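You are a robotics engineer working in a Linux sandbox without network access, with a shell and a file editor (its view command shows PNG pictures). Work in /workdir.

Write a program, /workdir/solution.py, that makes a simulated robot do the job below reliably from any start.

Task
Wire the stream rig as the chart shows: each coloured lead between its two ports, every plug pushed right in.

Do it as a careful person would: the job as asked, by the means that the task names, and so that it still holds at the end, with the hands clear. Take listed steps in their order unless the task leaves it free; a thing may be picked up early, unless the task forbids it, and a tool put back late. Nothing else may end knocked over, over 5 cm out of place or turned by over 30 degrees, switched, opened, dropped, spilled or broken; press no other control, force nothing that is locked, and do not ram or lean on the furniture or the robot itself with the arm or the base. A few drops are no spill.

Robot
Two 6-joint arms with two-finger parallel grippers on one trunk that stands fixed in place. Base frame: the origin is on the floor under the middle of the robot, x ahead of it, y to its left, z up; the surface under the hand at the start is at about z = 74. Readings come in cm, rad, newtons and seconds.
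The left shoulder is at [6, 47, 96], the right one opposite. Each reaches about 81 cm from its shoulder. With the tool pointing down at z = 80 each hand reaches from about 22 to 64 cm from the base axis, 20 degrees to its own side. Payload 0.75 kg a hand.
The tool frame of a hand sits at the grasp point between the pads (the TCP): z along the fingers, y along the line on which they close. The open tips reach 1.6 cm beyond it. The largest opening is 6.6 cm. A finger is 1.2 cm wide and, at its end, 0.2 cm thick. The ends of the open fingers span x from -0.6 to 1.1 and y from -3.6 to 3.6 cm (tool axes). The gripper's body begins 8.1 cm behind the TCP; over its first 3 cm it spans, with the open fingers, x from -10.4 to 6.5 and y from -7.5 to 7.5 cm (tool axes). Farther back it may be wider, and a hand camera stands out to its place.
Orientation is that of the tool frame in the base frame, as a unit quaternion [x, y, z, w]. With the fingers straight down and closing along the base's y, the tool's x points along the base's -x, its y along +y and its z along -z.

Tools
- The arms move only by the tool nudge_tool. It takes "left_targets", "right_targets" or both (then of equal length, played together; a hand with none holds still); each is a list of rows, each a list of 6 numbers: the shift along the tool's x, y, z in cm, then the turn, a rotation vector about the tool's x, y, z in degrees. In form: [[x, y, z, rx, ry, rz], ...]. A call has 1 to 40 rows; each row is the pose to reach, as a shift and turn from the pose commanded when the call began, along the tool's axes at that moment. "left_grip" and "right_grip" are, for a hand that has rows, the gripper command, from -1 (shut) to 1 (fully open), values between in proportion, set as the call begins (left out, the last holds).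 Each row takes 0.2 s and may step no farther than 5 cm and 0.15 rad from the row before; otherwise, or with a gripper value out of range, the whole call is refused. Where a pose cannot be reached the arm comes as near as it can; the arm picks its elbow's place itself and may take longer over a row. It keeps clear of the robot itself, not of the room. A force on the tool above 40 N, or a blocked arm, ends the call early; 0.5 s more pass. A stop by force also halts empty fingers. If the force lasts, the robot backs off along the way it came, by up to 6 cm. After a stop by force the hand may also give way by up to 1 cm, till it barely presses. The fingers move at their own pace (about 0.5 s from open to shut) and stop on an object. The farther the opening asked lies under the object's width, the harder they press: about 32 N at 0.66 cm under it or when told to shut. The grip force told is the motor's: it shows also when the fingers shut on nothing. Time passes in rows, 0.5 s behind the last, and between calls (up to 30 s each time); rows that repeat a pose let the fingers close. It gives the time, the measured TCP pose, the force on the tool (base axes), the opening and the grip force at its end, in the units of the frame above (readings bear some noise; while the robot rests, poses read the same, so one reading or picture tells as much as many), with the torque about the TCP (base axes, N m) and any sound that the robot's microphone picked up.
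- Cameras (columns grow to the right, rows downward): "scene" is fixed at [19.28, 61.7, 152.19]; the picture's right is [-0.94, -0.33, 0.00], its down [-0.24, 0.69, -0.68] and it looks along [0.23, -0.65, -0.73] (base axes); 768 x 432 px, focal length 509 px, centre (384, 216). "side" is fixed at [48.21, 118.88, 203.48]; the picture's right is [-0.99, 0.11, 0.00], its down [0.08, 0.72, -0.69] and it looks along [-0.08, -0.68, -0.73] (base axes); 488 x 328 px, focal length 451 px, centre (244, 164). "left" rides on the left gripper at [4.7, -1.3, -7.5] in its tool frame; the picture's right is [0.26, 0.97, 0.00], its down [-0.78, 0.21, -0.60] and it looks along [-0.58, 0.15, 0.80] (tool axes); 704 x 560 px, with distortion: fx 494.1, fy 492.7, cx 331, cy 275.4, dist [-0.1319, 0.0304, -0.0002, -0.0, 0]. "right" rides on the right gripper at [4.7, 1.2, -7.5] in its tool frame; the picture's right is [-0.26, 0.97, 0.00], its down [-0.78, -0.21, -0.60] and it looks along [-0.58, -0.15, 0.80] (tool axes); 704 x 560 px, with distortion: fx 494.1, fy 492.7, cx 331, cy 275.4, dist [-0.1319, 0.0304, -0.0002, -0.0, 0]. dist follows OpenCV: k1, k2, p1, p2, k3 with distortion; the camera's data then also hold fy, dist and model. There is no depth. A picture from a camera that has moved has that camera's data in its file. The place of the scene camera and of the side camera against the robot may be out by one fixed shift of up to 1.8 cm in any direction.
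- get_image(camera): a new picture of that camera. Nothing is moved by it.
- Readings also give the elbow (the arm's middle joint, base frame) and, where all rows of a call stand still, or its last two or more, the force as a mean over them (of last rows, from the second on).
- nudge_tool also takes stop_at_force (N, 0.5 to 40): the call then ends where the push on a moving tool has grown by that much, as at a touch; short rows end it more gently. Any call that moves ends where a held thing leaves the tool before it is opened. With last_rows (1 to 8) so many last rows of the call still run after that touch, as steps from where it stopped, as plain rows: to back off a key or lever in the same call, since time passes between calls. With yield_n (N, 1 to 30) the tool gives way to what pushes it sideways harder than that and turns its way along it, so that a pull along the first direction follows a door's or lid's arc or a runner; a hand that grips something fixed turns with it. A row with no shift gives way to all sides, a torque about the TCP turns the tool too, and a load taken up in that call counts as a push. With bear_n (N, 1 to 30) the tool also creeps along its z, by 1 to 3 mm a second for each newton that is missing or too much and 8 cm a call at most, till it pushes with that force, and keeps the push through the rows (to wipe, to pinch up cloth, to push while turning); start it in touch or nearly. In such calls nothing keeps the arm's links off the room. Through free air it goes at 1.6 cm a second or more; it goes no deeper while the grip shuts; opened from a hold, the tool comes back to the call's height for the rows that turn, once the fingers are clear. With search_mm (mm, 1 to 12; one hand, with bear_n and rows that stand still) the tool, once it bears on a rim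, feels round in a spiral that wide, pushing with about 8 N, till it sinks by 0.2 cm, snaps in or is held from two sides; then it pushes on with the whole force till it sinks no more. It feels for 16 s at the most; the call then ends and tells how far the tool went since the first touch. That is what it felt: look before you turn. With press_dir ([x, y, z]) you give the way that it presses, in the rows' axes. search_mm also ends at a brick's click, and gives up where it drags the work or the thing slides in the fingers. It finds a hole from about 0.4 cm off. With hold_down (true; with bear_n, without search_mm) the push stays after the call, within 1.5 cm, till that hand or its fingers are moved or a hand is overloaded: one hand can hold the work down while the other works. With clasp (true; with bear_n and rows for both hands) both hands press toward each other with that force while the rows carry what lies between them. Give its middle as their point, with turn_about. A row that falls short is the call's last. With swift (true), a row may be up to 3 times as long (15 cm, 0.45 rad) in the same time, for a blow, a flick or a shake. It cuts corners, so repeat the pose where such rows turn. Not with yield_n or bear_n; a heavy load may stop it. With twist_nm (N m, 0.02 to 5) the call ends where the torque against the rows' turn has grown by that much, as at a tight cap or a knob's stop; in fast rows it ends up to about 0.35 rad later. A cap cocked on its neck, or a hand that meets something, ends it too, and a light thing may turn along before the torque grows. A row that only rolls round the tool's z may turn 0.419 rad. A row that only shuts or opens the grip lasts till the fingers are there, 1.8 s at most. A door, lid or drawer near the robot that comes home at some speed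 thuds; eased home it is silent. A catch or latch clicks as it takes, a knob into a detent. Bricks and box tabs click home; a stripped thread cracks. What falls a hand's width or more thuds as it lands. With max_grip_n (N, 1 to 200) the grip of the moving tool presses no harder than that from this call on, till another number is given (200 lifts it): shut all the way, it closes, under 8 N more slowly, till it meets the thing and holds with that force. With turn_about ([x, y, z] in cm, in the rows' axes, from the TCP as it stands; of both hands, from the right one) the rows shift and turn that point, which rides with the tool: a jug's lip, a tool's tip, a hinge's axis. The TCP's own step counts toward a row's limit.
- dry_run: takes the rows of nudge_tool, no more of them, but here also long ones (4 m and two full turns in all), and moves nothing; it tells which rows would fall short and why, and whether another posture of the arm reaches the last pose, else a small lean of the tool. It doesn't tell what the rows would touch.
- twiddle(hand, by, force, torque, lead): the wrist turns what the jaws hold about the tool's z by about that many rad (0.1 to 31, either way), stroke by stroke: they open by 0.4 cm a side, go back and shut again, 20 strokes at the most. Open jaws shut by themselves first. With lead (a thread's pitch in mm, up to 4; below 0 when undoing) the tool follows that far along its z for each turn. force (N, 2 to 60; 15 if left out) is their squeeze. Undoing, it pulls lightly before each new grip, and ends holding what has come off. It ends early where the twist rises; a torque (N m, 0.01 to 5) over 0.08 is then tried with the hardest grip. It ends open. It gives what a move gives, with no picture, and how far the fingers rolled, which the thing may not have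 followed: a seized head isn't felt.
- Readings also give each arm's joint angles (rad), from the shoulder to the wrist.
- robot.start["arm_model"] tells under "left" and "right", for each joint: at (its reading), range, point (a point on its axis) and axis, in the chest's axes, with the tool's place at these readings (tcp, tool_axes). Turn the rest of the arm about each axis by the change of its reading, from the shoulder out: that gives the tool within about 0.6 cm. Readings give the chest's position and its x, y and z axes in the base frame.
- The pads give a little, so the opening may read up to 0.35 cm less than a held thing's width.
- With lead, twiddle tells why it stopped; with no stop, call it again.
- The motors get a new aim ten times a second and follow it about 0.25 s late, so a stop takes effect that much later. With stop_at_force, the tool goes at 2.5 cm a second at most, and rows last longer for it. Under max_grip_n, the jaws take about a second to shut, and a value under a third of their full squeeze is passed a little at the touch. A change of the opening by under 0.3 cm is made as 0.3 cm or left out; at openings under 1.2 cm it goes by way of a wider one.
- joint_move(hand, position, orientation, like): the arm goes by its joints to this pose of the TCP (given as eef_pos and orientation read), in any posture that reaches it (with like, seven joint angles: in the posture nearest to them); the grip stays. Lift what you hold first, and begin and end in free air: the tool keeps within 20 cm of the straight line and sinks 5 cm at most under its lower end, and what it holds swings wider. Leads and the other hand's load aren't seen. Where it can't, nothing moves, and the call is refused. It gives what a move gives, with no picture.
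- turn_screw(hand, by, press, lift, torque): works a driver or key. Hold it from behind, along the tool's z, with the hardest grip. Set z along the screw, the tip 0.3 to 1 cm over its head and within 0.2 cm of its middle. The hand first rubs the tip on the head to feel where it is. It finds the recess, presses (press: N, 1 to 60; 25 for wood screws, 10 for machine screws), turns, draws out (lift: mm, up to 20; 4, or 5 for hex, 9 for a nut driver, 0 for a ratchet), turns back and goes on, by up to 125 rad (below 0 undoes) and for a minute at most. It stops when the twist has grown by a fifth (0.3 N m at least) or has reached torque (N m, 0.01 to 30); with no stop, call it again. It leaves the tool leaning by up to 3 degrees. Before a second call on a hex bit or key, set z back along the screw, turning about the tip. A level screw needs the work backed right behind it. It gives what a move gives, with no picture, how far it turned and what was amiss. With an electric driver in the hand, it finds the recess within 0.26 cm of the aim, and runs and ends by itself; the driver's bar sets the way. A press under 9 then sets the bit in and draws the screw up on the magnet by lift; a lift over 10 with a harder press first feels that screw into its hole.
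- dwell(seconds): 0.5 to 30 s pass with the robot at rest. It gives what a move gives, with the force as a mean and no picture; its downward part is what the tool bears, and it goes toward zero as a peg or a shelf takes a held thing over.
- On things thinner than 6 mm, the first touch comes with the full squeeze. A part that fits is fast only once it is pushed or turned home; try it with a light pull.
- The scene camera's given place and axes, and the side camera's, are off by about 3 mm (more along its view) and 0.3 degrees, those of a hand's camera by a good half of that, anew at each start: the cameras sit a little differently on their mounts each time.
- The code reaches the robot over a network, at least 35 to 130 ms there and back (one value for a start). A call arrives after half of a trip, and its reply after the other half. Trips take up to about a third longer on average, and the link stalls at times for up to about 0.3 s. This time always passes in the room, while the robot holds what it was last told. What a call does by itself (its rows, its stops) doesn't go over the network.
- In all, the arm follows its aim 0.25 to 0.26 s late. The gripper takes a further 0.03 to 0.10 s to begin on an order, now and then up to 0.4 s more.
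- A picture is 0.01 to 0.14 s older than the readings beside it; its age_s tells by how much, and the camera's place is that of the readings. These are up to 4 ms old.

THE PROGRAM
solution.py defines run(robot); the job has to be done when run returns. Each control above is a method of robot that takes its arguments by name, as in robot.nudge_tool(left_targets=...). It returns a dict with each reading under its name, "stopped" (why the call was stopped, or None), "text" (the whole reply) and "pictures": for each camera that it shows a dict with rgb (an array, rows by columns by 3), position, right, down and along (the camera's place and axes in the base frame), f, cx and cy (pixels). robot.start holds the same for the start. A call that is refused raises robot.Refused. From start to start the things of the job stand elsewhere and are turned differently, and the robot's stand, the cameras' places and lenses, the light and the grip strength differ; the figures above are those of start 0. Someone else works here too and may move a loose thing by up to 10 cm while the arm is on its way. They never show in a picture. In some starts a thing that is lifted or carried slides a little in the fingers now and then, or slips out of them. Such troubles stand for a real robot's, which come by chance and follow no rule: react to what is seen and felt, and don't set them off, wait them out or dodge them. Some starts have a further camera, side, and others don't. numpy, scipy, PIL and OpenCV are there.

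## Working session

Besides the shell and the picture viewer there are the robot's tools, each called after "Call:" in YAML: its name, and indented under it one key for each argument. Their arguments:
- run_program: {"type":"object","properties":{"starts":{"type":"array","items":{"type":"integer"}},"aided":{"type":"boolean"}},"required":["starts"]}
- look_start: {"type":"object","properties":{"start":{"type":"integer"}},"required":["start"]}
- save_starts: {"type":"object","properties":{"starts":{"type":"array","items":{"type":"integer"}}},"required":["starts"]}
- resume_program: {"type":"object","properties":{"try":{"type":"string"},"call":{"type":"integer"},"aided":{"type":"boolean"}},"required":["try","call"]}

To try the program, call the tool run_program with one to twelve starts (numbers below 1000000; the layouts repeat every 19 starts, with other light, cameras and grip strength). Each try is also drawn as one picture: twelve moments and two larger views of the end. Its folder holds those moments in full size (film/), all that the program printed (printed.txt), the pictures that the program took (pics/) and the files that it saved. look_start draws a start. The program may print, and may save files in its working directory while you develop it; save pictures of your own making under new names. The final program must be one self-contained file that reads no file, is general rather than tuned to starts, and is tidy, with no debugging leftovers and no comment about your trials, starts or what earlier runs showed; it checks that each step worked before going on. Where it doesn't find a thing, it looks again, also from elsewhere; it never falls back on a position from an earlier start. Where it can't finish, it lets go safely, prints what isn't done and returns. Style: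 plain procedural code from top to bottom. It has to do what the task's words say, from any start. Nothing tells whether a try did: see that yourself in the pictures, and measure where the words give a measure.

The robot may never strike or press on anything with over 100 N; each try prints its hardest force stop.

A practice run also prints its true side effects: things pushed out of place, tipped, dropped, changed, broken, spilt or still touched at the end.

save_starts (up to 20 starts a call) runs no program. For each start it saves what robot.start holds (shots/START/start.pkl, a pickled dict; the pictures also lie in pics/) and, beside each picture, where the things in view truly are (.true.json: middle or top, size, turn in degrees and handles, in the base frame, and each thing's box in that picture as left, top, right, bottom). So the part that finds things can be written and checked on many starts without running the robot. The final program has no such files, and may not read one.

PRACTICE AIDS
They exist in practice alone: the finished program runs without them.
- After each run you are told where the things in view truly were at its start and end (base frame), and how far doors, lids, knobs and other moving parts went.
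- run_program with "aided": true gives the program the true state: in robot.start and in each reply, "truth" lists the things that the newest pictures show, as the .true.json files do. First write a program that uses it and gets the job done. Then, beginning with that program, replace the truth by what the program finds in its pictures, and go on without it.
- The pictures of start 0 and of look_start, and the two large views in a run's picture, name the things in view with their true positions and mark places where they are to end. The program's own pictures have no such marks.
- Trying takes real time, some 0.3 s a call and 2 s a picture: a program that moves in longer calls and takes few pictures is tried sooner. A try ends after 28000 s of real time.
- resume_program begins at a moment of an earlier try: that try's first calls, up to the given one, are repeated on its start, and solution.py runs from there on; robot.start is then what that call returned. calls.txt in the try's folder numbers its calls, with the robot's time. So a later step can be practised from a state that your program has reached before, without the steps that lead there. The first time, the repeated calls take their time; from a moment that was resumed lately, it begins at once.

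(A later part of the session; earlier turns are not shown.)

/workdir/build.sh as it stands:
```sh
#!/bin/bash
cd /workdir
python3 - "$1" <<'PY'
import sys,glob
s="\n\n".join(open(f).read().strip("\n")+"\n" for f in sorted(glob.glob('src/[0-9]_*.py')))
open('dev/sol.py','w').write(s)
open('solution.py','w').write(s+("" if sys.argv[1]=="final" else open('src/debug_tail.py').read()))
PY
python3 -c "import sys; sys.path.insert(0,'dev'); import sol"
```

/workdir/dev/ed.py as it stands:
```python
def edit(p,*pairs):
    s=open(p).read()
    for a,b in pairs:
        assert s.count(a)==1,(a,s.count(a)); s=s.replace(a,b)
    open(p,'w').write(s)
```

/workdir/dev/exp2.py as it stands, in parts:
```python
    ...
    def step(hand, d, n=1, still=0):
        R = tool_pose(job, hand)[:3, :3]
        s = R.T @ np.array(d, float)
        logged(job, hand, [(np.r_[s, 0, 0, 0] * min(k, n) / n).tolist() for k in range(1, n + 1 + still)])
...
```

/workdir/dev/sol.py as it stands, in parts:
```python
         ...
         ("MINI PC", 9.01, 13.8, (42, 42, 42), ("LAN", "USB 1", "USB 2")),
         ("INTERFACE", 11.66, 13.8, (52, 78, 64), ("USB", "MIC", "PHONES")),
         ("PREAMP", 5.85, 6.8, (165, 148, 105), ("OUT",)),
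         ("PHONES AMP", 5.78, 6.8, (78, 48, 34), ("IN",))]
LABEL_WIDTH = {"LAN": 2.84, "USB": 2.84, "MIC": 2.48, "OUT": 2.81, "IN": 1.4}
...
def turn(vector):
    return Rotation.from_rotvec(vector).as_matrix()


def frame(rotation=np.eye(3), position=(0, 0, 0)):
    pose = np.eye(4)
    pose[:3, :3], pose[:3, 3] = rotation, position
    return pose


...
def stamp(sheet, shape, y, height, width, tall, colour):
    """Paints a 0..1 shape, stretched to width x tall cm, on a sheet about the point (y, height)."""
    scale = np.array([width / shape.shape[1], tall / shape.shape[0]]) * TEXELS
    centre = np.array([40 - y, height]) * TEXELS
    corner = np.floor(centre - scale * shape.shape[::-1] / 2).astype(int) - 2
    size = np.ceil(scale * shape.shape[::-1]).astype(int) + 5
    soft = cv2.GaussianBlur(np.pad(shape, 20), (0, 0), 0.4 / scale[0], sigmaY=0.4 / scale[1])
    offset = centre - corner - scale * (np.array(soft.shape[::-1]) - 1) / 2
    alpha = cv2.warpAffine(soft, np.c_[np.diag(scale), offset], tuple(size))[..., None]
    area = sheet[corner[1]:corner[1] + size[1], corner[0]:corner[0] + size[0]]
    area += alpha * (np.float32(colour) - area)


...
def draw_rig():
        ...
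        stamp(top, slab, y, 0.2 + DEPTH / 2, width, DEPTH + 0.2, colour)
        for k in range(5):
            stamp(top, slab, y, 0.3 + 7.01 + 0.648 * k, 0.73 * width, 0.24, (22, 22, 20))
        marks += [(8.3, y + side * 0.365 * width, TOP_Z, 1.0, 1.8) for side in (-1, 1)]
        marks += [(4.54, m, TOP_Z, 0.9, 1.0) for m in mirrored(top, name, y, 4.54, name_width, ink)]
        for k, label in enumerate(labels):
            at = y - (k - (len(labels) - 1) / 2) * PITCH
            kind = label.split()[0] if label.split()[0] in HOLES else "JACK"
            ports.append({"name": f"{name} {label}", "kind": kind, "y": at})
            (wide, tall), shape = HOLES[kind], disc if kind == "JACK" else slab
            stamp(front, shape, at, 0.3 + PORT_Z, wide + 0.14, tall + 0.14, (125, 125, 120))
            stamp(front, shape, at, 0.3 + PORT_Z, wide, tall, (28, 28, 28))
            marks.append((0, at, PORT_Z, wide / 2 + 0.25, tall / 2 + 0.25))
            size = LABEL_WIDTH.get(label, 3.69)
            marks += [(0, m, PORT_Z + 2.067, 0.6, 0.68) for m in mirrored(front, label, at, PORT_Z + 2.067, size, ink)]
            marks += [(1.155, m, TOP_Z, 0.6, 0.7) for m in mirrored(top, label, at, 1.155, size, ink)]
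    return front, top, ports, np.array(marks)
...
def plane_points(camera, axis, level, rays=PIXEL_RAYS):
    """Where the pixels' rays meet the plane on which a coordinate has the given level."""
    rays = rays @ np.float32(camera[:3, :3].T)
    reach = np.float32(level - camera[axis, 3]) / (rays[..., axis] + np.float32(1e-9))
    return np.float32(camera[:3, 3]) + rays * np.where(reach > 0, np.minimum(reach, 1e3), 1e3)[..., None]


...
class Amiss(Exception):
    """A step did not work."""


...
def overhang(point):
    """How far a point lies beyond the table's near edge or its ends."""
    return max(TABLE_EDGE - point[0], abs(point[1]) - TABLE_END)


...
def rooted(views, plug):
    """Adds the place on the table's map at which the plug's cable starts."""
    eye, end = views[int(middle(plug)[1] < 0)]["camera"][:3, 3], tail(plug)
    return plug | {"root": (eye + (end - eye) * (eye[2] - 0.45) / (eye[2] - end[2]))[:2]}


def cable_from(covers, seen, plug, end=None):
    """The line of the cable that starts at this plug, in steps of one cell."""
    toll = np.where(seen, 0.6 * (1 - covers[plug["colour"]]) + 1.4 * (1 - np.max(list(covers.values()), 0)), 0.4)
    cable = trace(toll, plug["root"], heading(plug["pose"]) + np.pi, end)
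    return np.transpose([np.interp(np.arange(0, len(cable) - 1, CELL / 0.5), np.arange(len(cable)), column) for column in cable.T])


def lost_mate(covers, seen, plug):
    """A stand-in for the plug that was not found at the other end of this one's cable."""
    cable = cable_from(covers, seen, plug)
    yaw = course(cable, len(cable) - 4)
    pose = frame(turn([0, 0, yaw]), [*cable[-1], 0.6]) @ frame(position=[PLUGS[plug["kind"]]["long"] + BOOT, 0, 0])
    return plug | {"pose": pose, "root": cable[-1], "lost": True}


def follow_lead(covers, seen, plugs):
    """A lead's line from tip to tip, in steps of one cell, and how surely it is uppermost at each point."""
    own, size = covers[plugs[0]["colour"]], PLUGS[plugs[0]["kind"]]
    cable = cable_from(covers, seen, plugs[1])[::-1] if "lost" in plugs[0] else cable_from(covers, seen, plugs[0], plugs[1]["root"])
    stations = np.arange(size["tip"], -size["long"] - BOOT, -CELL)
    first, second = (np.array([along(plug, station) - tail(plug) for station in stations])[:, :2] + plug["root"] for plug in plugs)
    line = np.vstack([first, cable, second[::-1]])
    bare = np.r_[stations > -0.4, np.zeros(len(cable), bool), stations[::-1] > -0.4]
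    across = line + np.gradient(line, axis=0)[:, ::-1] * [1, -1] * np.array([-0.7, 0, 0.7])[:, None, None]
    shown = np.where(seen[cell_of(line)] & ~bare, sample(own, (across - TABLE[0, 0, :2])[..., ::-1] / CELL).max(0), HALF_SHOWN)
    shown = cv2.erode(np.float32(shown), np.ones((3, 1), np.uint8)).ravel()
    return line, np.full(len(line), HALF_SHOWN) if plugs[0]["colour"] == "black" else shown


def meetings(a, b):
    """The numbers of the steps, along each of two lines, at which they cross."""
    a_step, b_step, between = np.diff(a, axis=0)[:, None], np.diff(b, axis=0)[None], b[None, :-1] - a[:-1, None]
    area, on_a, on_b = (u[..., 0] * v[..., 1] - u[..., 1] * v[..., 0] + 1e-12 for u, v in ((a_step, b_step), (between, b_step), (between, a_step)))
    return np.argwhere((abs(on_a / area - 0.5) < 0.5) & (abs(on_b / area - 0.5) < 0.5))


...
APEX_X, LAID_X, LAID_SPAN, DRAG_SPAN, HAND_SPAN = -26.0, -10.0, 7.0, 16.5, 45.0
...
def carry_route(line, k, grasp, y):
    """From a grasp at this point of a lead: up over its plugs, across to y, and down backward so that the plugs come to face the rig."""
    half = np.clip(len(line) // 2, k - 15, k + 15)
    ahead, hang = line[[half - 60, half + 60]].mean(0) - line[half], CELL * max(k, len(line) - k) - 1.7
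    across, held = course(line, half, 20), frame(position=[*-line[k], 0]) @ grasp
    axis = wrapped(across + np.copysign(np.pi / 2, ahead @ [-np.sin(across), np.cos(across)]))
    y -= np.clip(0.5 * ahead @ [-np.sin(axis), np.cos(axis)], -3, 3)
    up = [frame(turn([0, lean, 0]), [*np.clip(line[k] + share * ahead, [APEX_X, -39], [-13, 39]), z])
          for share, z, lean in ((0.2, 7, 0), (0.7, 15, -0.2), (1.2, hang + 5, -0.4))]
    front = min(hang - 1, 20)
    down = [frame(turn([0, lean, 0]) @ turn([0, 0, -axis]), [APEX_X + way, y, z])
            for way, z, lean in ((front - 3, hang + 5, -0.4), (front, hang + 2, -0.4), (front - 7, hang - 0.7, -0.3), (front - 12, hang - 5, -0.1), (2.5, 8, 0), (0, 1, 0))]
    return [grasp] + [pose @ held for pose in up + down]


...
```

Call:
run_program:
  starts: [67,26,1,16]

```text
start 67: the program ran to its end; ended at 795 s after 495 calls; force stops 1, the hardest at 40 N; side effects: none; picture: runs/043_start67/film.png
truly, at the start (base frame, cm): blue lead middle [32.1, 33.0, 74.3]; blue plug middle [42.6, 30.6, 74.7], turned -117.0 degrees; blue plug middle [40.2, 26.0, 74.7], turned -117.0 degrees; red lead middle [31.1, 19.9, 74.3]; red plug middle [41.4, 18.3, 74.5], turned -113.0 degrees; red plug middle [39.3, 13.6, 74.5], turned -113.0 degrees; black lead middle [31.2, 4.7, 74.4]; black plug middle [40.9, 8.0, 74.7], turned -86.0 degrees; black plug middle [41.2, 2.8, 74.6], turned -86.0 degrees; purple lead middle [41.2, 7.8, 74.3]; purple plug middle [51.5, 7.3, 74.5], turned -107.0 degrees; purple plug middle [50.0, 2.3, 74.5], turned -107.0 degrees; yellow lead middle [40.3, -11.4, 74.3]; yellow plug middle [48.2, -4.7, 74.7], turned -64.0 degrees; yellow plug middle [50.5, -9.3, 74.7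], turned -64.0 degrees; orange lead middle [36.5, -26.5, 74.3]
truly, at the end (base frame, cm): blue lead middle [29.2, 30.4, 75.0]; blue plug middle [35.8, 34.4, 74.9], turned 160.0 degrees; blue plug middle [40.0, 27.0, 74.7], turned 78.0 degrees; red lead middle [32.6, 15.7, 74.3]; red plug middle [41.7, 16.4, 74.5], turned -110.0 degrees; red plug middle [43.1, 11.8, 74.5], turned -98.0 degrees; black lead middle [33.5, 2.4, 76.0]; black plug middle [43.0, -1.0, 75.0], turned -105.0 degrees; black plug middle [41.4, -2.6, 75.1], turned -29.0 degrees; purple lead middle [34.2, 6.5, 74.3]; purple plug middle [44.6, 3.4, 74.5], turned -120.0 degrees; purple plug middle [41.9, 1.1, 74.5], turned -103.0 degrees; yellow lead middle [34.3, -2.7, 75.5]; yellow plug middle [45.1, 0.1, 75.2], turned -98.0 degrees; yellow plug middle [43.1, -8.7, 74.7], turned -101.0 degrees; orange lead middle [36.8, -26.6, 74.3]
Every plug was seen to be home in its port.
real 905s cpu 89s pics 68 rss 324

start 26: the program ran to its end; ended at 783 s after 494 calls; force stops 0; side effects: none; picture: runs/043_start26/film.png
truly, at the start (base frame, cm): blue lead middle [29.9, 28.8, 74.3]; blue plug middle [40.5, 30.0, 74.7], turned -98.0 degrees; blue plug middle [39.8, 24.8, 74.7], turned -98.0 degrees; red lead middle [36.7, 16.8, 74.3]; red plug middle [46.9, 18.9, 74.5], turned -93.0 degrees; red plug middle [46.6, 13.7, 74.5], turned -93.0 degrees; black lead middle [33.7, 8.2, 74.3]; black plug middle [43.9, 9.5, 74.6], turned -98.0 degrees; black plug middle [43.2, 4.3, 74.6], turned -98.0 degrees; purple lead middle [34.0, 0.0, 74.4]; purple plug middle [44.2, -2.5, 74.5], turned -118.0 degrees; purple plug middle [41.3, -7.7, 74.6], turned -122.0 degrees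; yellow lead middle [40.0, -8.3, 74.3]; yellow plug middle [50.4, -9.3, 74.7], turned -111.0 degrees; yellow plug middle [48.6, -14.2, 74.7], turned -110.0 degrees; orange lead middle [32.4, -23.7, 74.3]
truly, at the end (base frame, cm): blue lead middle [34.1, 27.2, 74.5]; blue plug middle [43.9, 28.7, 74.7], turned -109.0 degrees; blue plug middle [44.5, 23.2, 74.7], turned -91.0 degrees; red lead middle [33.0, 19.5, 74.3]; red plug middle [41.5, 24.5, 74.5], turned -84.0 degrees; red plug middle [44.3, 17.7, 74.6], turned -88.0 degrees; black lead middle [34.0, 10.3, 74.7]; black plug middle [43.0, 15.0, 75.0], turned -85.0 degrees; black plug middle [44.2, 7.6, 74.6], turned -87.0 degrees; purple lead middle [31.7, -2.0, 74.3]; purple plug middle [39.6, 5.3, 74.5], turned -51.0 degrees; purple plug middle [41.3, 1.0, 74.5], turned -66.0 degrees; yellow lead middle [33.5, -13.9, 75.4]; yellow plug middle [38.1, -7.1, 75.0], turned 174.0 degrees; yellow plug middle [44.1, -13.2, 75.2], turned 55.0 degrees; orange lead middle [41.1, -11.2, 74.4]
Every plug was seen to be home in its port.
real 878s cpu 85s pics 65 rss 324

start 1: the program ran to its end; ended at 748 s after 472 calls; force stops 0; side effects: none; picture: runs/043_start1/film.png
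truly, at the start (base frame, cm): blue lead middle [33.4, 28.0, 74.3]; blue plug middle [44.0, 26.2, 74.7], turned -114.0 degrees; blue plug middle [41.9, 21.4, 74.7], turned -114.0 degrees; red lead middle [34.5, 16.2, 74.3]; red plug middle [44.5, 13.5, 74.5], turned -120.0 degrees; red plug middle [41.9, 9.0, 74.5], turned -120.0 degrees; black lead middle [30.7, 0.1, 74.3]; black plug middle [40.4, 3.3, 74.6], turned -86.0 degrees; black plug middle [40.8, -1.9, 74.6], turned -86.0 degrees; purple lead middle [29.0, -11.3, 74.3]; purple plug middle [38.5, -7.1, 74.5], turned -81.0 degrees; purple plug middle [39.4, -12.3, 74.5], turned -81.0 degrees; yellow lead middle [30.2, -23.5, 74.3]; yellow plug middle [38.7, -17.5, 74.7], turned -67.0 degrees; yellow plug middle [40.1, -21.1, 74.7], turned -63.0 degrees; orange lead middle [28.7, -33.0, 74.7]
truly, at the end (base frame, cm): blue lead middle [27.5, 27.5, 75.5]; blue plug middle [35.9, 27.8, 75.0], turned -120.0 degrees; blue plug middle [38.2, 23.4, 74.9], turned -92.0 degrees; red lead middle [28.7, 11.1, 74.3]; red plug middle [38.5, 14.5, 74.5], turned -87.0 degrees; red plug middle [38.8, 9.8, 74.5], turned -81.0 degrees; black lead middle [28.7, 0.9, 74.3]; black plug middle [38.2, 5.0, 74.6], turned -82.0 degrees; black plug middle [38.8, -0.4, 74.6], turned -80.0 degrees; purple lead middle [29.1, -9.1, 74.3]; purple plug middle [38.6, -10.2, 74.5], turned -114.0 degrees; purple plug middle [39.0, -13.0, 74.5], turned -99.0 degrees; yellow lead middle [28.0, -24.5, 74.3]; yellow plug middle [38.3, -21.9, 74.7], turned -88.0 degrees; yellow plug middle [37.5, -24.6, 74.7], turned -73.0 degrees; orange lead middle [28.7, -32.8, 74.7]
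Every plug was seen to be home in its port.
real 807s cpu 76s pics 53 rss 273

start 16: the program ran to its end; ended at 815 s after 531 calls; force stops 0; side effects: none; picture: runs/043_start16/film.png
truly, at the start (base frame, cm): blue lead middle [39.7, 34.0, 74.3]; blue plug middle [50.4, 33.6, 74.7], turned -106.0 degrees; blue plug middle [48.9, 28.6, 74.7], turned -106.0 degrees; red lead middle [32.8, 17.7, 74.3]; red plug middle [41.6, 23.0, 74.5], turned -72.0 degrees; red plug middle [43.2, 18.2, 74.5], turned -77.0 degrees; black lead middle [41.4, 12.9, 74.3]; black plug middle [51.4, 14.6, 74.6], turned -95.0 degrees; black plug middle [51.0, 9.5, 74.6], turned -95.0 degrees; purple lead middle [35.0, 0.3, 74.3]; purple plug middle [45.1, 3.0, 74.5], turned -89.0 degrees; purple plug middle [45.2, -2.2, 74.5], turned -89.0 degrees; yellow lead middle [38.7, -9.2, 74.3]; yellow plug middle [49.0, -7.5, 74.7], turned -95.0 degrees; yellow plug middle [48.6, -12.7, 74.7], turned -95.0 degrees; orange lead middle [38.7, -16.1, 74.3]
truly, at the end (base frame, cm): blue lead middle [33.2, 32.0, 74.6]; blue plug middle [43.3, 33.9, 74.7], turned -105.0 degrees; blue plug middle [42.8, 25.6, 74.7], turned -98.0 degrees; red lead middle [33.0, 24.5, 74.3]; red plug middle [41.0, 31.8, 74.5], turned -67.0 degrees; red plug middle [44.0, 23.4, 74.6], turned -80.0 degrees; black lead middle [31.1, 12.4, 75.1]; black plug middle [37.2, 20.0, 74.6], turned -72.0 degrees; black plug middle [42.6, 11.6, 74.6], turned -78.0 degrees; purple lead middle [34.2, 4.0, 74.3]; purple plug middle [43.3, 8.5, 74.5], turned -86.0 degrees; purple plug middle [44.9, 1.5, 74.5], turned -86.0 degrees; yellow lead middle [32.8, -4.3, 75.0]; yellow plug middle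 [41.8, 0.0, 75.0], turned -93.0 degrees; yellow plug middle [43.5, -8.6, 74.8], turned -96.0 degrees; orange lead middle [38.2, -17.3, 74.3]
Every plug was seen to be home in its port.
real 916s cpu 104s pics 84 rss 318
```

```bash
cd /workdir; for d in runs/043_*; do echo $d; grep -E "RESULT|AMISS" $d/trace.txt | sed 's/RESULT //; s/;0\.[0-9]*//g' | cut -c1-80 | paste - - ; done
```

```text
runs/043_start1
new Yl(-10.0,-13.0,-21) Yr(-9.4,-15.2,-7)	new Bl(-9.4,34.8,-7) Br(-9.5,27.5,-3)
new Rl(-10.5,23.8,-2) Rr(-9.4,16.5,-5)	new Pl(-9.3,1.6,-3) Pr(-9.6,-3.1,2)
new Yl(-9.8,-13.3,-15) Yr(-10.3,-17.5,-11)	new Bl(-20.4,34.8,28) Br(-20.4,31.7,-1)
new Gl(-10.9,-28.6,3) Gr(-10.6,-32.9,18)	new Kl(-10.2,12.9,-0) Kr(-10.1,5.6,-4)
new Yl(-10.4,-14.0,-0) Yr(-11.4,-16.2,19)	new Bl(-16.5,35.1,49) Br(-6.0,27.8,26)
old Yl(-10.0,-13.1,8) Yr(-10.8,-18.0,13)	old Bl(-11.4,37.8,-5) Br(-8.9,29.3,1)
old Rl(-10.1,22.5,3) Rr(-9.9,17.7,9)	old Pl(-10.2,-2.0,-23) Pr(-9.8,-4.9,-8)
old Yl(-10.9,-13.1,11) Yr(-11.4,-16.2,24)	old Bl(-12.5,36.2,-31) Br(-10.5,29.7,-10)
old Gl(-11.8,-28.5,-12) Gr(-10.9,-32.9,1)	old Kl(-10.6,13.0,8) Kr(-9.9,7.6,13)
old Yl(-10.7,-13.9,2) Yr(-11.4,-16.7,17)	old Bl(-13.0,36.1,-35) Br(-10.7,31.5,-4)
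runs/043_start16
new Yl(-11.0,-5.6,18) Yr(-10.1,-15.9,-6)	new Bl(-47.3,30.1,-178) Br(-14.2,29.8,-2)
new Rl(-11.0,24.5,-0) Rr(-8.9,17.4,2)	new Pl(-10.0,4.0,6) Pr(-9.6,-3.1,4)
new Yl(-12.4,-4.1,-2) Yr(-9.6,-13.2,-6)	new Bl(-18.3,39.4,50) Br(-6.0,30.1,15)
new Gl(-15.1,-32.1,-11) Gr(-15.8,-34.5,-42)	new Kl(-16.6,19.1,14) Kr(-10.0,9.6,7)
new Yl(-11.4,-4.4,7) Yr(-10.5,-14.8,-16)	new Bl(-11.9,37.0,-15) Br(-9.7,27.9,-7)
old Yl(-11.5,-4.4,5) Yr(-10.0,-12.2,-0)	old Bl(-10.4,35.9,-10) Br(-10.4,27.1,-9)
old Rl(-11.1,29.4,9) Rr(-9.0,21.3,4)	old Pl(-10.4,6.5,3) Pr(-9.4,-1.0,3)
old Yl(-11.1,-2.5,-4) Yr(-9.9,-11.2,-1)	old Bl(-10.5,34.5,-9) Br(-9.9,26.7,-1)
old Gl(-12.2,-32.1,4) Gr(-14.1,-34.5,21)	!! AMISS the black cable was not pinched properly
old Kl(-16.5,18.0,18) Kr(-11.1,9.6,12)	old Yl(-12.0,-2.1,3) Yr(-10.4,-10.5,-6)
old Bl(-10.6,32.0,-14) Br(-11.1,23.6,-8)	
runs/043_start26
new Yl(-8.9,-7.1,-2) Yr(-11.3,-15.0,-9)	new Bl(-12.7,33.3,5) Br(-11.6,31.2,25)
new Rl(-10.6,25.6,10) Rr(-9.2,16.6,-2)	new Pl(-13.9,7.3,31E) Pr(-12.7,4.0,25E)
new Yl(-9.2,-10.2,-3) Yr(-11.0,-17.6,-7)	new Bl(-11.4,33.1,-27) Br(-9.6,30.7,-0)
new Gl(-11.2,-28.1,5) Gr(-11.1,-33.8,20)	new Kl(-13.8,15.8,18) Kr(-9.9,8.1,9)
new Yl(-20.0,-10.0,109) Yr(-12.8,-17.6,-4)	new Bl(-8.9,34.1,-14) Br(-9.6,31.1,15)
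old Yl(-19.7,-10.0,116) Yr(-12.7,-17.4,-4)	old Bl(-9.8,32.9,-19) Br(-9.3,28.4,4)
old Rl(-10.4,26.7,2) Rr(-9.2,20.6,4)	!! AMISS the purple cable was not pinched properly
old Pl(-14.2,8.2,39) Pr(-12.5,3.9,24)	old Yl(-14.7,-5.7,87) Yr(-11.1,-13.3,-9)
old Bl(-9.8,32.4,-17) Br(-8.9,27.6,5)	old Gl(-11.0,-28.5,-5) Gr(-11.6,-35.2,5)
old Kl(-10.7,18.0,6) Kr(-9.5,10.6,3)	old Yl(-15.6,-4.2,90) Yr(-9.8,-10.0,1)
old Bl(-10.0,31.8,-17) Br(-9.4,26.2,0)	
runs/043_start67
new Yl(-11.1,2.7,9) Yr(-9.5,-6.8,-1)	new Bl(-12.6,40.6,25) Br(-9.5,33.6,25)
new Rl(-11.0,17.3,-9) Rr(-11.5,15.3,3)	!! AMISS the purple cable was not pinched properly
new Pl(-2.2,10.2,-16) Pr(-3.5,5.2,-17)	new Yl(-11.1,4.1,4) Yr(-9.3,-3.5,4)
new Bl(-16.0,40.6,102) Br(-9.8,30.4,-9)	new Gl(-12.0,-28.1,6) Gr(-10.8,-33.2,13)
new Kl(-11.9,6.2,-13) Kr(-16.5,1.2,-63)	new Yl(-9.4,3.0,-4) Yr(-10.5,-5.1,-3)
new Bl(-17.2,34.0,57) Br(-17.3,23.6,-46)	old Yl(-9.7,2.9,2) Yr(-10.5,-6.7,-5)
old Bl(-21.2,35.7,119) Br(-11.5,27.4,3)	old Rl(-12.1,19.4,-20) Rr(-10.6,14.8,-8)
old Pl(-8.9,9.1,-5) Pr(-11.1,0.1,-15)	old Yl(-11.2,6.6,12) Yr(-9.1,-4.2,2)
old Bl(-17.8,36.6,66) Br(-13.5,30.0,-8)	old Gl(-11.6,-27.1,-6) Gr(-11.0,-34.6,-1)
old Kl(-10.9,1.4,-21) Kr(-11.3,-1.1,-10)	old Yl(-8.8,2.9,3) Yr(-10.8,-5.7,-11)
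!! AMISS the blue cable was not pinched properly	old Bl(-18.1,37.4,69) Br(-14.0,30.1,-11)
```

```bash
cd /workdir && PYTHONPATH=dev python3 - <<'EOF'
from ed import edit
edit('src/6_job.py',('''    front = min(hang - 1, 20)
    down = [frame(turn([0, lean, 0]) @ turn([0, 0, -axis]), [APEX_X + way, y, z])
            for way, z, lean in ((front - 3, hang + 5, -0.4), (front, hang + 2, -0.4), (front - 7, hang - 0.7, -0.3), (front - 12, hang - 5, -0.1), (2.5, 8, 0), (0, 1, 0))]
''','''    down = [frame(turn([0, lean, 0]) @ turn([0, 0, -axis]), [APEX_X + way, y, z])
            for way, z, lean in ((13, hang + 5, -0.4), (min(hang - 1, 20), hang + 1, -0.4), (min(hang - 7, 14), hang - 3.5, -0.2), (5, 9, 0), (0, 1, 0))]
'''))
EOF
grep -n -B6 -A4 "stopped" runs/043_start67/trace.txt | cut -c1-230; which black autopep8 yapf ruff flake8 pyflakes pylint; python3 -c "import black" ; awk '{print length}' dev/sol.py | sort -n | awk '$1>120' | wc -l
```

```text
602-      775.0 l swing/swing/go [-22.62  25.76  27.89] [-15. -39.   6.] F [ 6. -3.  1.] w 2.41  
603-      778.2 l swing/swing/go [-27.75  31.37   9.39] [-98.  -0.  30.] F [1. 0. 3.] w 2.41  
604-      779.2 l swing/swing/go [-27.78  31.26   4.8 ] [-98.   0.  30.] F [ 2. -1.  1.] w 2.41  
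605-      780.6 l take_cable/settle/go [-27.43  31.28   2.32] [-98.   0.  30.] F [-2.  1.  3.] w 2.41  
606-      781.4 l carry/take_cable/go [-27.72  31.33   1.86] [-98.   0.  30.] F [ 1. -2.  4.] w 2.41  
607-      783.5 l carry/take_cable [-27.73  31.34   1.85] [-98.   0.  30.] F [ 1. -2.  3.] w 2.41  
608:      784.6 l carry/take_cable/grip [-27.8   31.42   1.88] [-98.  -0.  30.] F [ 1.  0. -1.] w 0.0 stopped in row 1 (left hand): the force on the tool passed its limit at 40 N (th 
609-!! AMISS the blue cable was not pinched properly
610-      785.6 l take_cable/let_go/grip [-27.9   31.44   1.88] [-98.  -1.  30.] F [-0.  1.  0.] w 1.76  
611-      786.9 l take_cable/let_go/go [-28.35  31.39   4.83] [-98.  -0.  30.] F [ 3. -2. -5.] w 1.8  
612-      787.8 l park/travel/go [-28.4   31.35   9.53] [-98.  -0.  30.] F [-1. -1. -4.] w 1.8  
124which: no black in (/usr/local/sbin:/usr/local/bin:/usr/sbin:/usr/bin:/sbin:/bin)
which: no autopep8 in (/usr/local/sbin:/usr/local/bin:/usr/sbin:/usr/bin:/sbin:/bin)
which: no yapf in (/usr/local/sbin:/usr/local/bin:/usr/sbin:/usr/bin:/sbin:/bin)
which: no ruff in (/usr/local/sbin:/usr/local/bin:/usr/sbin:/usr/bin:/sbin:/bin)
which: no flake8 in (/usr/local/sbin:/usr/local/bin:/usr/sbin:/usr/bin:/sbin:/bin)
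which: no pyflakes in (/usr/local/sbin:/usr/local/bin:/usr/sbin:/usr/bin:/sbin:/bin)
which: no pylint in (/usr/local/sbin:/usr/local/bin:/usr/sbin:/usr/bin:/sbin:/bin)
Traceback (most recent call last):
  File "<string>", line 1, in <module>
    import black
ModuleNotFoundError: No module named 'black'
```

```bash
cd /workdir/dev && cat t_w.py; python3 t_w.py 2>&1 | tail -70 | cut -c1-200
```

```text
import glob,re,collections
kind={'B':'LAN','Y':'LAN','R':'USB','P':'USB','K':'VID','G':'JACK','O':'JACK'}
for d in sorted(glob.glob('/workdir/runs/02[3-9]_start*')+glob.glob('/workdir/runs/03[0-26]_start*')):
    try: L=open(d+'/trace.txt').read().split('\n')
    except: continue
    w=collections.defaultdict(list); c=None
    for l in L:
        m=re.match(r'\s+again (\w)',l)
        if m: c=m[1]
        m=re.search(r' ([lr]) move_plug/take_hold/grip.* w ([\d.]+)',l)
        if m and c and float(m[2])<2.15: w[kind[c],m[1]].append(float(m[2]))
    print(d.split('/')[-1],' '.join(f"{k[0][0]}{k[1]}:"+','.join(str(int(round(x*100))) for x in sorted(set(v))) for k,v in sorted(w.items())))
023_start1 
023_start13 Jr:134
023_start14 Jr:134 Ll:140
023_start16 Jr:134
024_start1 Jr:135 Ll:141 Lr:138 Ul:159 Ur:159 Vl:198,201
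024_start13 Jr:134,136 Ll:139,210 Lr:139 Ul:157,160 Ur:157,160 Vl:199
024_start14 Jr:134,137 Ll:137,140 Ul:157 Ur:157,160 Vl:199
024_start16 Jr:134,137 Ll:140,210 Ul:160,162 Ur:160,162 Vl:199
025_start1 
026_start1 
027_start19 Jr:137 Ll:140 Ur:160
027_start20 Jr:133,136 Ll:138 Lr:138 Ul:159 Ur:159 Vl:198,200
027_start21 Jr:136 Ll:140 Lr:0,140 Ul:160 Ur:160 Vl:199
027_start22 Jr:134,136 Ll:0,138,139 Ul:158 Ur:158,160 Vl:197,199,201
027_start23 Jr:136 Ll:140 Ul:158,161 Ur:158 Vl:201
027_start24 Jr:136 Ll:140 Ul:121,160 Ur:160,164 Vl:199
027_start31 Jr:133,136 Ll:140 Ul:158 Ur:158 Vl:198,201
027_start32 Jr:136 Ll:139 Lr:139 Ul:159 Ur:159 Vl:200
028_start19 Ll:140 Ul:160 Vl:199
028_start21 Ur:160
028_start24 Ll:140
028_start31 Ll:140 Vl:201
029_start25 Jr:134 Ll:138,139,210 Ul:158,160,161 Ur:158 Vl:198,203
029_start26 Jr:134 Ll:127,130,139 Ur:158
029_start27 Jr:135 Ll:139 Ul:158 Ur:158 Vl:198
029_start28 Jr:134,136 Ll:139 Lr:139 Ul:160 Ur:160 Vl:199
029_start29 Jr:133,135 Ll:139 Ul:97,99,157,158 Ur:0,99,101,158 Vl:198,200,202 Vr:198,200,202,205
029_start30 Jr:135 Ll:138,140 Ul:160 Ur:157,160 Vl:198
029_start34 Jr:134 Ll:138,141,208 Lr:138 Ul:160 Ur:157,160 Vl:198,202
029_start36 Jr:135 Ll:139,140 Ul:159,161 Ur:159 Vl:199,200
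029_start38 Jr:133,136 Ll:140 Ul:157 Ur:157 Vl:199
029_start40 Jr:134 Ll:138,141 Lr:138,141 Ul:160 Ur:160 Vl:198
029_start43 Jr:134,136 Ll:138,139,141 Ul:157,158 Ur:158 Vl:198
029_start50 Jr:134,135,136 Ll:139,140,210 Ul:159 Ur:159 Vl:199,200,202
030_start25 Lr:140 Ul:158 Vl:200,202
030_start27 Lr:139 Ul:158 Vl:201,205
030_start28 Lr:139 Ul:160 Vr:199,201
030_start30 Lr:140 Ul:157 Vl:198,200
031_start27 Lr:139 Ul:158 Vl:198
031_start28 Lr:139 Ul:160 Vr:199
031_start30 Lr:138,140 Ul:157 Vl:198,200
032_start35 Jr:133,136 Ll:140 Ul:158 Ur:158 Vl:198,201
032_start37 Jr:137 Ll:141 Ul:160 Ur:160 Vl:0,201
032_start45 Jr:133 Ll:137,141 Ul:160 Ur:160 Vl:198
032_start47 Jr:135,137 Ll:141 Lr:141 Ul:161 Ur:160,161 Vl:199
032_start48 Jr:134,136 Ll:138,139 Ul:158,160 Ur:158,160 Vl:197,201
032_start53 Jr:136 Ll:136,140 Lr:140 Ul:160 Ur:160 Vl:108,112,192,200
032_start55 Jr:135,137 Ll:139 Ul:158,160 Ur:158,160 Vl:198
032_start62 Jr:133,136 Ll:140 Ul:160 Ur:160 Vl:199
036_start57 Jr:133,136 Ll:136,140 Ul:157,161 Ur:157,161 Vl:199
036_start59 Jr:133 Ll:137,140 Lr:140 Ul:158 Ur:158,162 Vl:198
036_start61 Jr:135 Ll:140 Ul:160 Ur:160 Vl:200,202
036_start64 Jr:134 Ll:139 Ul:158 Ur:158 Vl:198
036_start67 Jr:133,137 Ll:130,137,140,184,191 Lr:130 Ul:158 Ur:158 Vl:198
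036_start68 Jr:133,135,136 Ll:138,140 Ul:157 Ur:157,159 Vl:198
036_start69 Jr:135 Ll:138 Ul:159 Ur:159 Vl:198
036_start72 Jr:133 Ll:137,140 Lr:137,140 Ul:158 Ur:158 Vl:202
```

```bash
cd /workdir && ./build.sh final && cp dev/sol.py dev/sol_before.py && cp -r src old/src_043 && cat > src/1_core.py <<'EOF'
"""Wires the stream rig as its wall chart shows.

The hands' cameras find the rig by its lettering, which also shows each arm's errors, and read the chart. Then, step by
step, the table is surveyed, the work is put in an order that buries or tangles no lead, and either the next plug is
pushed into its port or a whole lead is carried to a better place. At the end every plug is looked at in its port.

Lengths are in cm and angles in rad; poses are 4 x 4 matrices. Unless said otherwise they are in the rig's frame: its
origin lies on the table under the middle of the boxes' fronts, x runs into the boxes, y to the left and z up.
"""
import itertools
from collections import Counter, defaultdict
from types import SimpleNamespace

import cv2
import numpy as np
from PIL import Image, ImageDraw, ImageFont
from scipy.spatial.transform import Rotation


class Amiss(Exception):
    """A step did not work."""


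# ---- Geometry ----

def turn(vector):
    return Rotation.from_rotvec(vector).as_matrix()


def frame(rotation=np.eye(3), position=(0, 0, 0)):
    pose = np.eye(4)
    pose[:3, :3], pose[:3, 3] = rotation, position
    return pose


def apply(pose, points):
    return np.asarray(points) @ pose[:3, :3].T + pose[:3, 3]


def inverse(pose):
    return frame(pose[:3, :3].T, -pose[:3, :3].T @ pose[:3, 3])


def shifted(pose, step):
    """The pose after a step: a shift and a rotation vector, both in the outer frame's axes."""
    return frame(turn(step[3:]) @ pose[:3, :3], pose[:3, 3] + step[:3])


def step_between(start, goal):
    return np.r_[goal[:3, 3] - start[:3, 3], Rotation.from_matrix(goal[:3, :3] @ start[:3, :3].T).as_rotvec()]


def raised(pose, height):
    return frame(pose[:3, :3], [*pose[:2, 3], max(pose[2, 3], height)])


def heading(pose):
    return np.arctan2(pose[1, 0], pose[0, 0])


def wrapped(angle):
    return (angle + np.pi) % (2 * np.pi) - np.pi


# ---- What the rig looks like ----

PORT_Z, TOP_Z, DEPTH, WALL_X = 4.05, 7.05, 10.6, 11.0
PITCH, BOX_GAP, RIG_WIDTH = 4.4, 1.0, 75.4
# From left to right: the name, its printed width, the box's width, its colour and its ports.
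BOXES = [("CONSOLE", 8.05, 9.4, (170, 170, 160), ("LAN", "VIDEO")),
         ("CAPTURE", 8.04, 9.4, (76, 78, 80), ("VIDEO", "USB")),
         ("ROUTER", 8.09, 9.4, (40, 62, 88), ("LAN 1", "LAN 2")),
         ("MINI PC", 9.01, 13.8, (42, 42, 42), ("LAN", "USB 1", "USB 2")),
         ("INTERFACE", 11.66, 13.8, (52, 78, 64), ("USB", "MIC", "PHONES")),
         ("PREAMP", 5.85, 6.8, (165, 148, 105), ("OUT",)),
         ("PHONES AMP", 5.78, 6.8, (78, 48, 34), ("IN",))]
LABEL_WIDTH = {"LAN": 2.84, "USB": 2.84, "MIC": 2.48, "OUT": 2.81, "IN": 1.4}
# Each letter's advance, offset and inked width, in capital heights.
LETTERS = {"A": (1.05, -.024, 1.0), "B": (1.05, -.009, .895), "C": (1.05, -.009, .954), "D": (1.05, .002, .886),
           "E": (.969, .004, .815), "F": (.888, .03, .773), "H": (1.05, -.03, .872), "I": (.404, -.015, .211),
           "L": (.888, .008, .746), "M": (1.211, -.016, 1.018), "N": (1.05, -.017, .872), "O": (1.131, -.026, 1.018),
           "P": (.969, .004, .846), "R": (1.05, .01, .898), "S": (.969, -.029, .893), "T": (.888, -.005, .869),
           "U": (1.05, -.019, .879), "V": (.969, -.009, .91), "1": (.808, -.114, .474), "2": (.808, -.046, .711),
           " ": (.404, 0, 0)}
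HOLES = {"LAN": (1.29, 0.91), "VIDEO": (1.52, 0.56), "USB": (1.33, 0.56), "JACK": (0.73, 0.73)}
TEXELS = 40


def stamp(sheet, shape, y, height, width, tall, colour):
    """Paints a 0..1 shape, stretched to width x tall cm, on a sheet about the point (y, height)."""
    scale = np.array([width / shape.shape[1], tall / shape.shape[0]]) * TEXELS
    centre = np.array([40 - y, height]) * TEXELS
    corner = np.floor(centre - scale * shape.shape[::-1] / 2).astype(int) - 2
    size = np.ceil(scale * shape.shape[::-1]).astype(int) + 5
    soft = cv2.GaussianBlur(np.pad(shape, 20), (0, 0), 0.4 / scale[0], sigmaY=0.4 / scale[1])
    offset = centre - corner - scale * (np.array(soft.shape[::-1]) - 1) / 2
    alpha = cv2.warpAffine(soft, np.c_[np.diag(scale), offset], tuple(size))[..., None]
    area = sheet[corner[1]:corner[1] + size[1], corner[0]:corner[0] + size[0]]
    area += alpha * (np.float32(colour) - area)


def write(sheet, word, y, height, width, colour):
    """Paints a word on a sheet whose rows run upward; gives the y of each letter."""
    sheet, height = sheet[::-1], (len(sheet) - 1) / TEXELS - 0.3 - height
    cap = width / sum(LETTERS[letter][0] for letter in word)
    edge, middles = y + width / 2, []
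    for letter in word:
        advance, offset, ink = LETTERS[letter]
        if ink:
            canvas = Image.new("L", (300, 300))
            ImageDraw.Draw(canvas).text((20, 20), letter, fill=255, font=ImageFont.load_default(200), stroke_width=6)
            middles.append(edge - (advance / 2 + offset) * cap)
            shape = np.float32(canvas.crop(canvas.getbbox())) / 255
            stamp(sheet, shape, middles[-1], height, ink * cap, 1.03 * cap, colour)
        edge -= advance * cap
    return middles


def draw_rig():
    """Drawings of the rig's front and top, its ports, and its marks (x, y, z, half width, half height)."""
    front = np.full((12 * TEXELS, 80 * TEXELS, 3), 28, np.float32)
    top = front.copy()
    slab = np.ones((200, 800), np.float32)
    disc = cv2.circle(np.zeros((201, 201), np.float32), (100, 100), 100, 1, -1)
    ports, marks, edge = [], [], RIG_WIDTH / 2
    stamp(front, slab, 0, 1.25, 79.0, 1.0, (50, 32, 22))
    for name, name_width, width, colour, labels in BOXES:
        y = edge - width / 2
        edge -= width + BOX_GAP
        ink = (25, 25, 22) if sum(colour) > 400 else (175, 175, 165)
        stamp(front, slab, y, 4.85, width, 6.2, colour)
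        stamp(top, slab, y, 0.2 + DEPTH / 2, width, DEPTH + 0.2, colour)
        for k in range(5):
            stamp(top, slab, y, 0.3 + 7.01 + 0.648 * k, 0.73 * width, 0.24, (22, 22, 20))
        marks += [(8.3, y + side * 0.365 * width, TOP_Z, 1.0, 1.8) for side in (-1, 1)]
        marks += [(4.54, m, TOP_Z, 0.9, 1.0) for m in write(top, name, y, 4.54, name_width, ink)]
        for k, label in enumerate(labels):
            at = y - (k - (len(labels) - 1) / 2) * PITCH
            kind = label.split()[0] if label.split()[0] in HOLES else "JACK"
            ports.append({"name": f"{name} {label}", "kind": kind, "y": at})
            (wide, tall), shape = HOLES[kind], disc if kind == "JACK" else slab
            stamp(front, shape, at, 0.3 + PORT_Z, wide + 0.14, tall + 0.14, (125, 125, 120))
            stamp(front, shape, at, 0.3 + PORT_Z, wide, tall, (28, 28, 28))
            marks.append((0, at, PORT_Z, wide / 2 + 0.25, tall / 2 + 0.25))
            size = LABEL_WIDTH.get(label, 3.69)
            marks += [(0, m, PORT_Z + 2.067, 0.6, 0.68) for m in write(front, label, at, PORT_Z + 2.067, size, ink)]
            marks += [(1.155, m, TOP_Z, 0.6, 0.7) for m in write(top, label, at, 1.155, size, ink)]
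    return front, top, ports, np.array(marks)


FRONT, TOP, PORTS, MARKS = draw_rig()


# ---- Finding where a hand's camera is, from the rig in its picture ----

# Every picture is redrawn as this ideal lens would take it.
LENS, SIZE = np.array([[494.0, 0, 380], [0, 494, 310], [0, 0, 1]]), (800, 620)
# In the tool's frame: the cameras, and the corners of a shut finger.
MOUNT = {hand: frame(Rotation.from_euler("ZYX", [yaw, 0, -36.62], degrees=True).as_matrix(), place)
         for hand, yaw, place in (("left", 75.12, [4.71, -1.25, -7.57]), ("right", 104.85, [4.71, 1.26, -7.46]))}
FINGER = np.array([[-2.94, .73, -6], [-.26, 0, 1.52], [.76, 0, 1.52], [.71, .19, 1.63], [2.04, 3, -5], [-2.94, 5, -6]])
KNUCKLE = np.array([[2.07, 0, -5], [2.07, 6, -5], [-2.94, 6, -6], [-2.94, .73, -6]])


def project(camera, points):
    local = (np.asarray(points) - camera[:3, 3]) @ camera[:3, :3]
    return local[..., :2] / np.maximum(local[..., 2:], 0.05) * LENS[0, 0] + LENS[:2, 2]


def rays_through(columns, rows):
    across, down = np.meshgrid((columns - LENS[0, 2]) / LENS[0, 0], (rows - LENS[1, 2]) / LENS[0, 0])
    return np.float32(np.dstack([across, down, np.ones(across.shape)]))


PIXEL_RAYS = rays_through(np.arange(SIZE[0]), np.arange(SIZE[1]))


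def plane_points(camera, axis, level, rays=PIXEL_RAYS):
    """Where the pixels' rays meet the plane on which a coordinate has the given level."""
    rays = rays @ np.float32(camera[:3, :3].T)
    reach = np.float32(level - camera[axis, 3]) / (rays[..., axis] + np.float32(1e-9))
    return np.float32(camera[:3, 3]) + rays * np.where(reach > 0, np.minimum(reach, 1e3), 1e3)[..., None]


def render_rig(camera, rays=PIXEL_RAYS, blur=1.0):
    """The drawn rig as this camera would see it, and the pixels that it covers."""
    picture, seen = np.zeros(rays.shape, np.float32), np.zeros(rays.shape[:2], bool)
    distance = np.hypot(camera[0, 3], camera[2, 3] - TOP_Z) * 1.15
    for sheet, axis, level, span in ((TOP, 2, TOP_Z, DEPTH), (FRONT, 0, 0, TOP_Z)):
        facing = (camera[axis, 3] - level) * (1 if axis else -1) / distance
        if facing < 0.05:
            continue
        points = plane_points(camera, axis, level, rays)
        up, across = points[..., 2 - axis], points[..., 1]
        inside = (up > 0) & (up < span) & (abs(across) < RIG_WIDTH / 2)
        sigma = 0.7 * blur * TEXELS * distance / LENS[0, 0]
        soft = cv2.GaussianBlur(sheet, (0, 0), sigma, sigmaY=sigma / max(facing, 0.25))
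        picture[inside] = cv2.remap(soft, (40 - across) * TEXELS, (up + 0.3) * TEXELS, cv2.INTER_LINEAR)[inside]
        seen |= inside
    return picture, seen


def finger_mask(hand, opening, margin):
    mask = np.zeros(SIZE[::-1], np.uint8)
    for side, corners in itertools.product((-1, 1), (FINGER, KNUCKLE)):
        pixels = project(MOUNT[hand], (corners + [0, opening / 2, 0]) * [1, side, 1])
        cv2.fillPoly(mask, [cv2.convexHull(np.int32(np.round(pixels)))], 1)
    return cv2.dilate(mask, cv2.getStructuringElement(cv2.MORPH_ELLIPSE, (2 * margin + 1,) * 2)) > 0


def develop(picture, hand, opening):
    """A view: the picture without distortion, the pixels off the fingers and the camera's pose as the arm reads it."""
    lens = np.array([[picture["f"], 0, picture["cx"]], [0, picture["fy"], picture["cy"]], [0, 0, 1]])
    maps = cv2.initUndistortRectifyMap(lens, np.array(picture["dist"], float), None, LENS, SIZE, cv2.CV_32FC1)
    rgb = cv2.remap(np.float32(picture["rgb"]), *maps, cv2.INTER_CUBIC)
    inside = cv2.remap(np.ones(picture["rgb"].shape[:2], np.uint8), *maps, cv2.INTER_NEAREST)
    inside = cv2.erode(inside, np.ones((5, 5), np.uint8)) > 0
    axes = Rotation.from_matrix(np.c_[picture["right"], picture["down"], picture["along"]]).as_matrix()
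    return {"rgb": rgb, "grey": cv2.GaussianBlur(rgb.mean(2), (0, 0), 0.7), "hand": hand,
            "free": inside & ~finger_mask(hand, opening, 9), "clear": inside & ~finger_mask(hand, opening, 6),
            "read": frame(axes, picture["position"])}


def match_marks(view, camera, reach):
    """The rig's marks that are found within reach (pixels) of where this camera would see them, and their pixels."""
    drawn, seen = render_rig(camera)
    drawn, usable = drawn.mean(2), seen & view["free"]
    points, pixels = [], []
    for x, y, z, wide, tall in MARKS:
        up = np.array([1, 0, 0] if x else [0, 0, 1])
        corners = project(camera, [np.array([x, y + a * wide, z]) + b * tall * up
                                   for a, b in ((-1, -1), (1, -1), (1, 1), (-1, 1))])
        low, high = np.int32(corners.min(0)), np.int32(corners.max(0)) + 2
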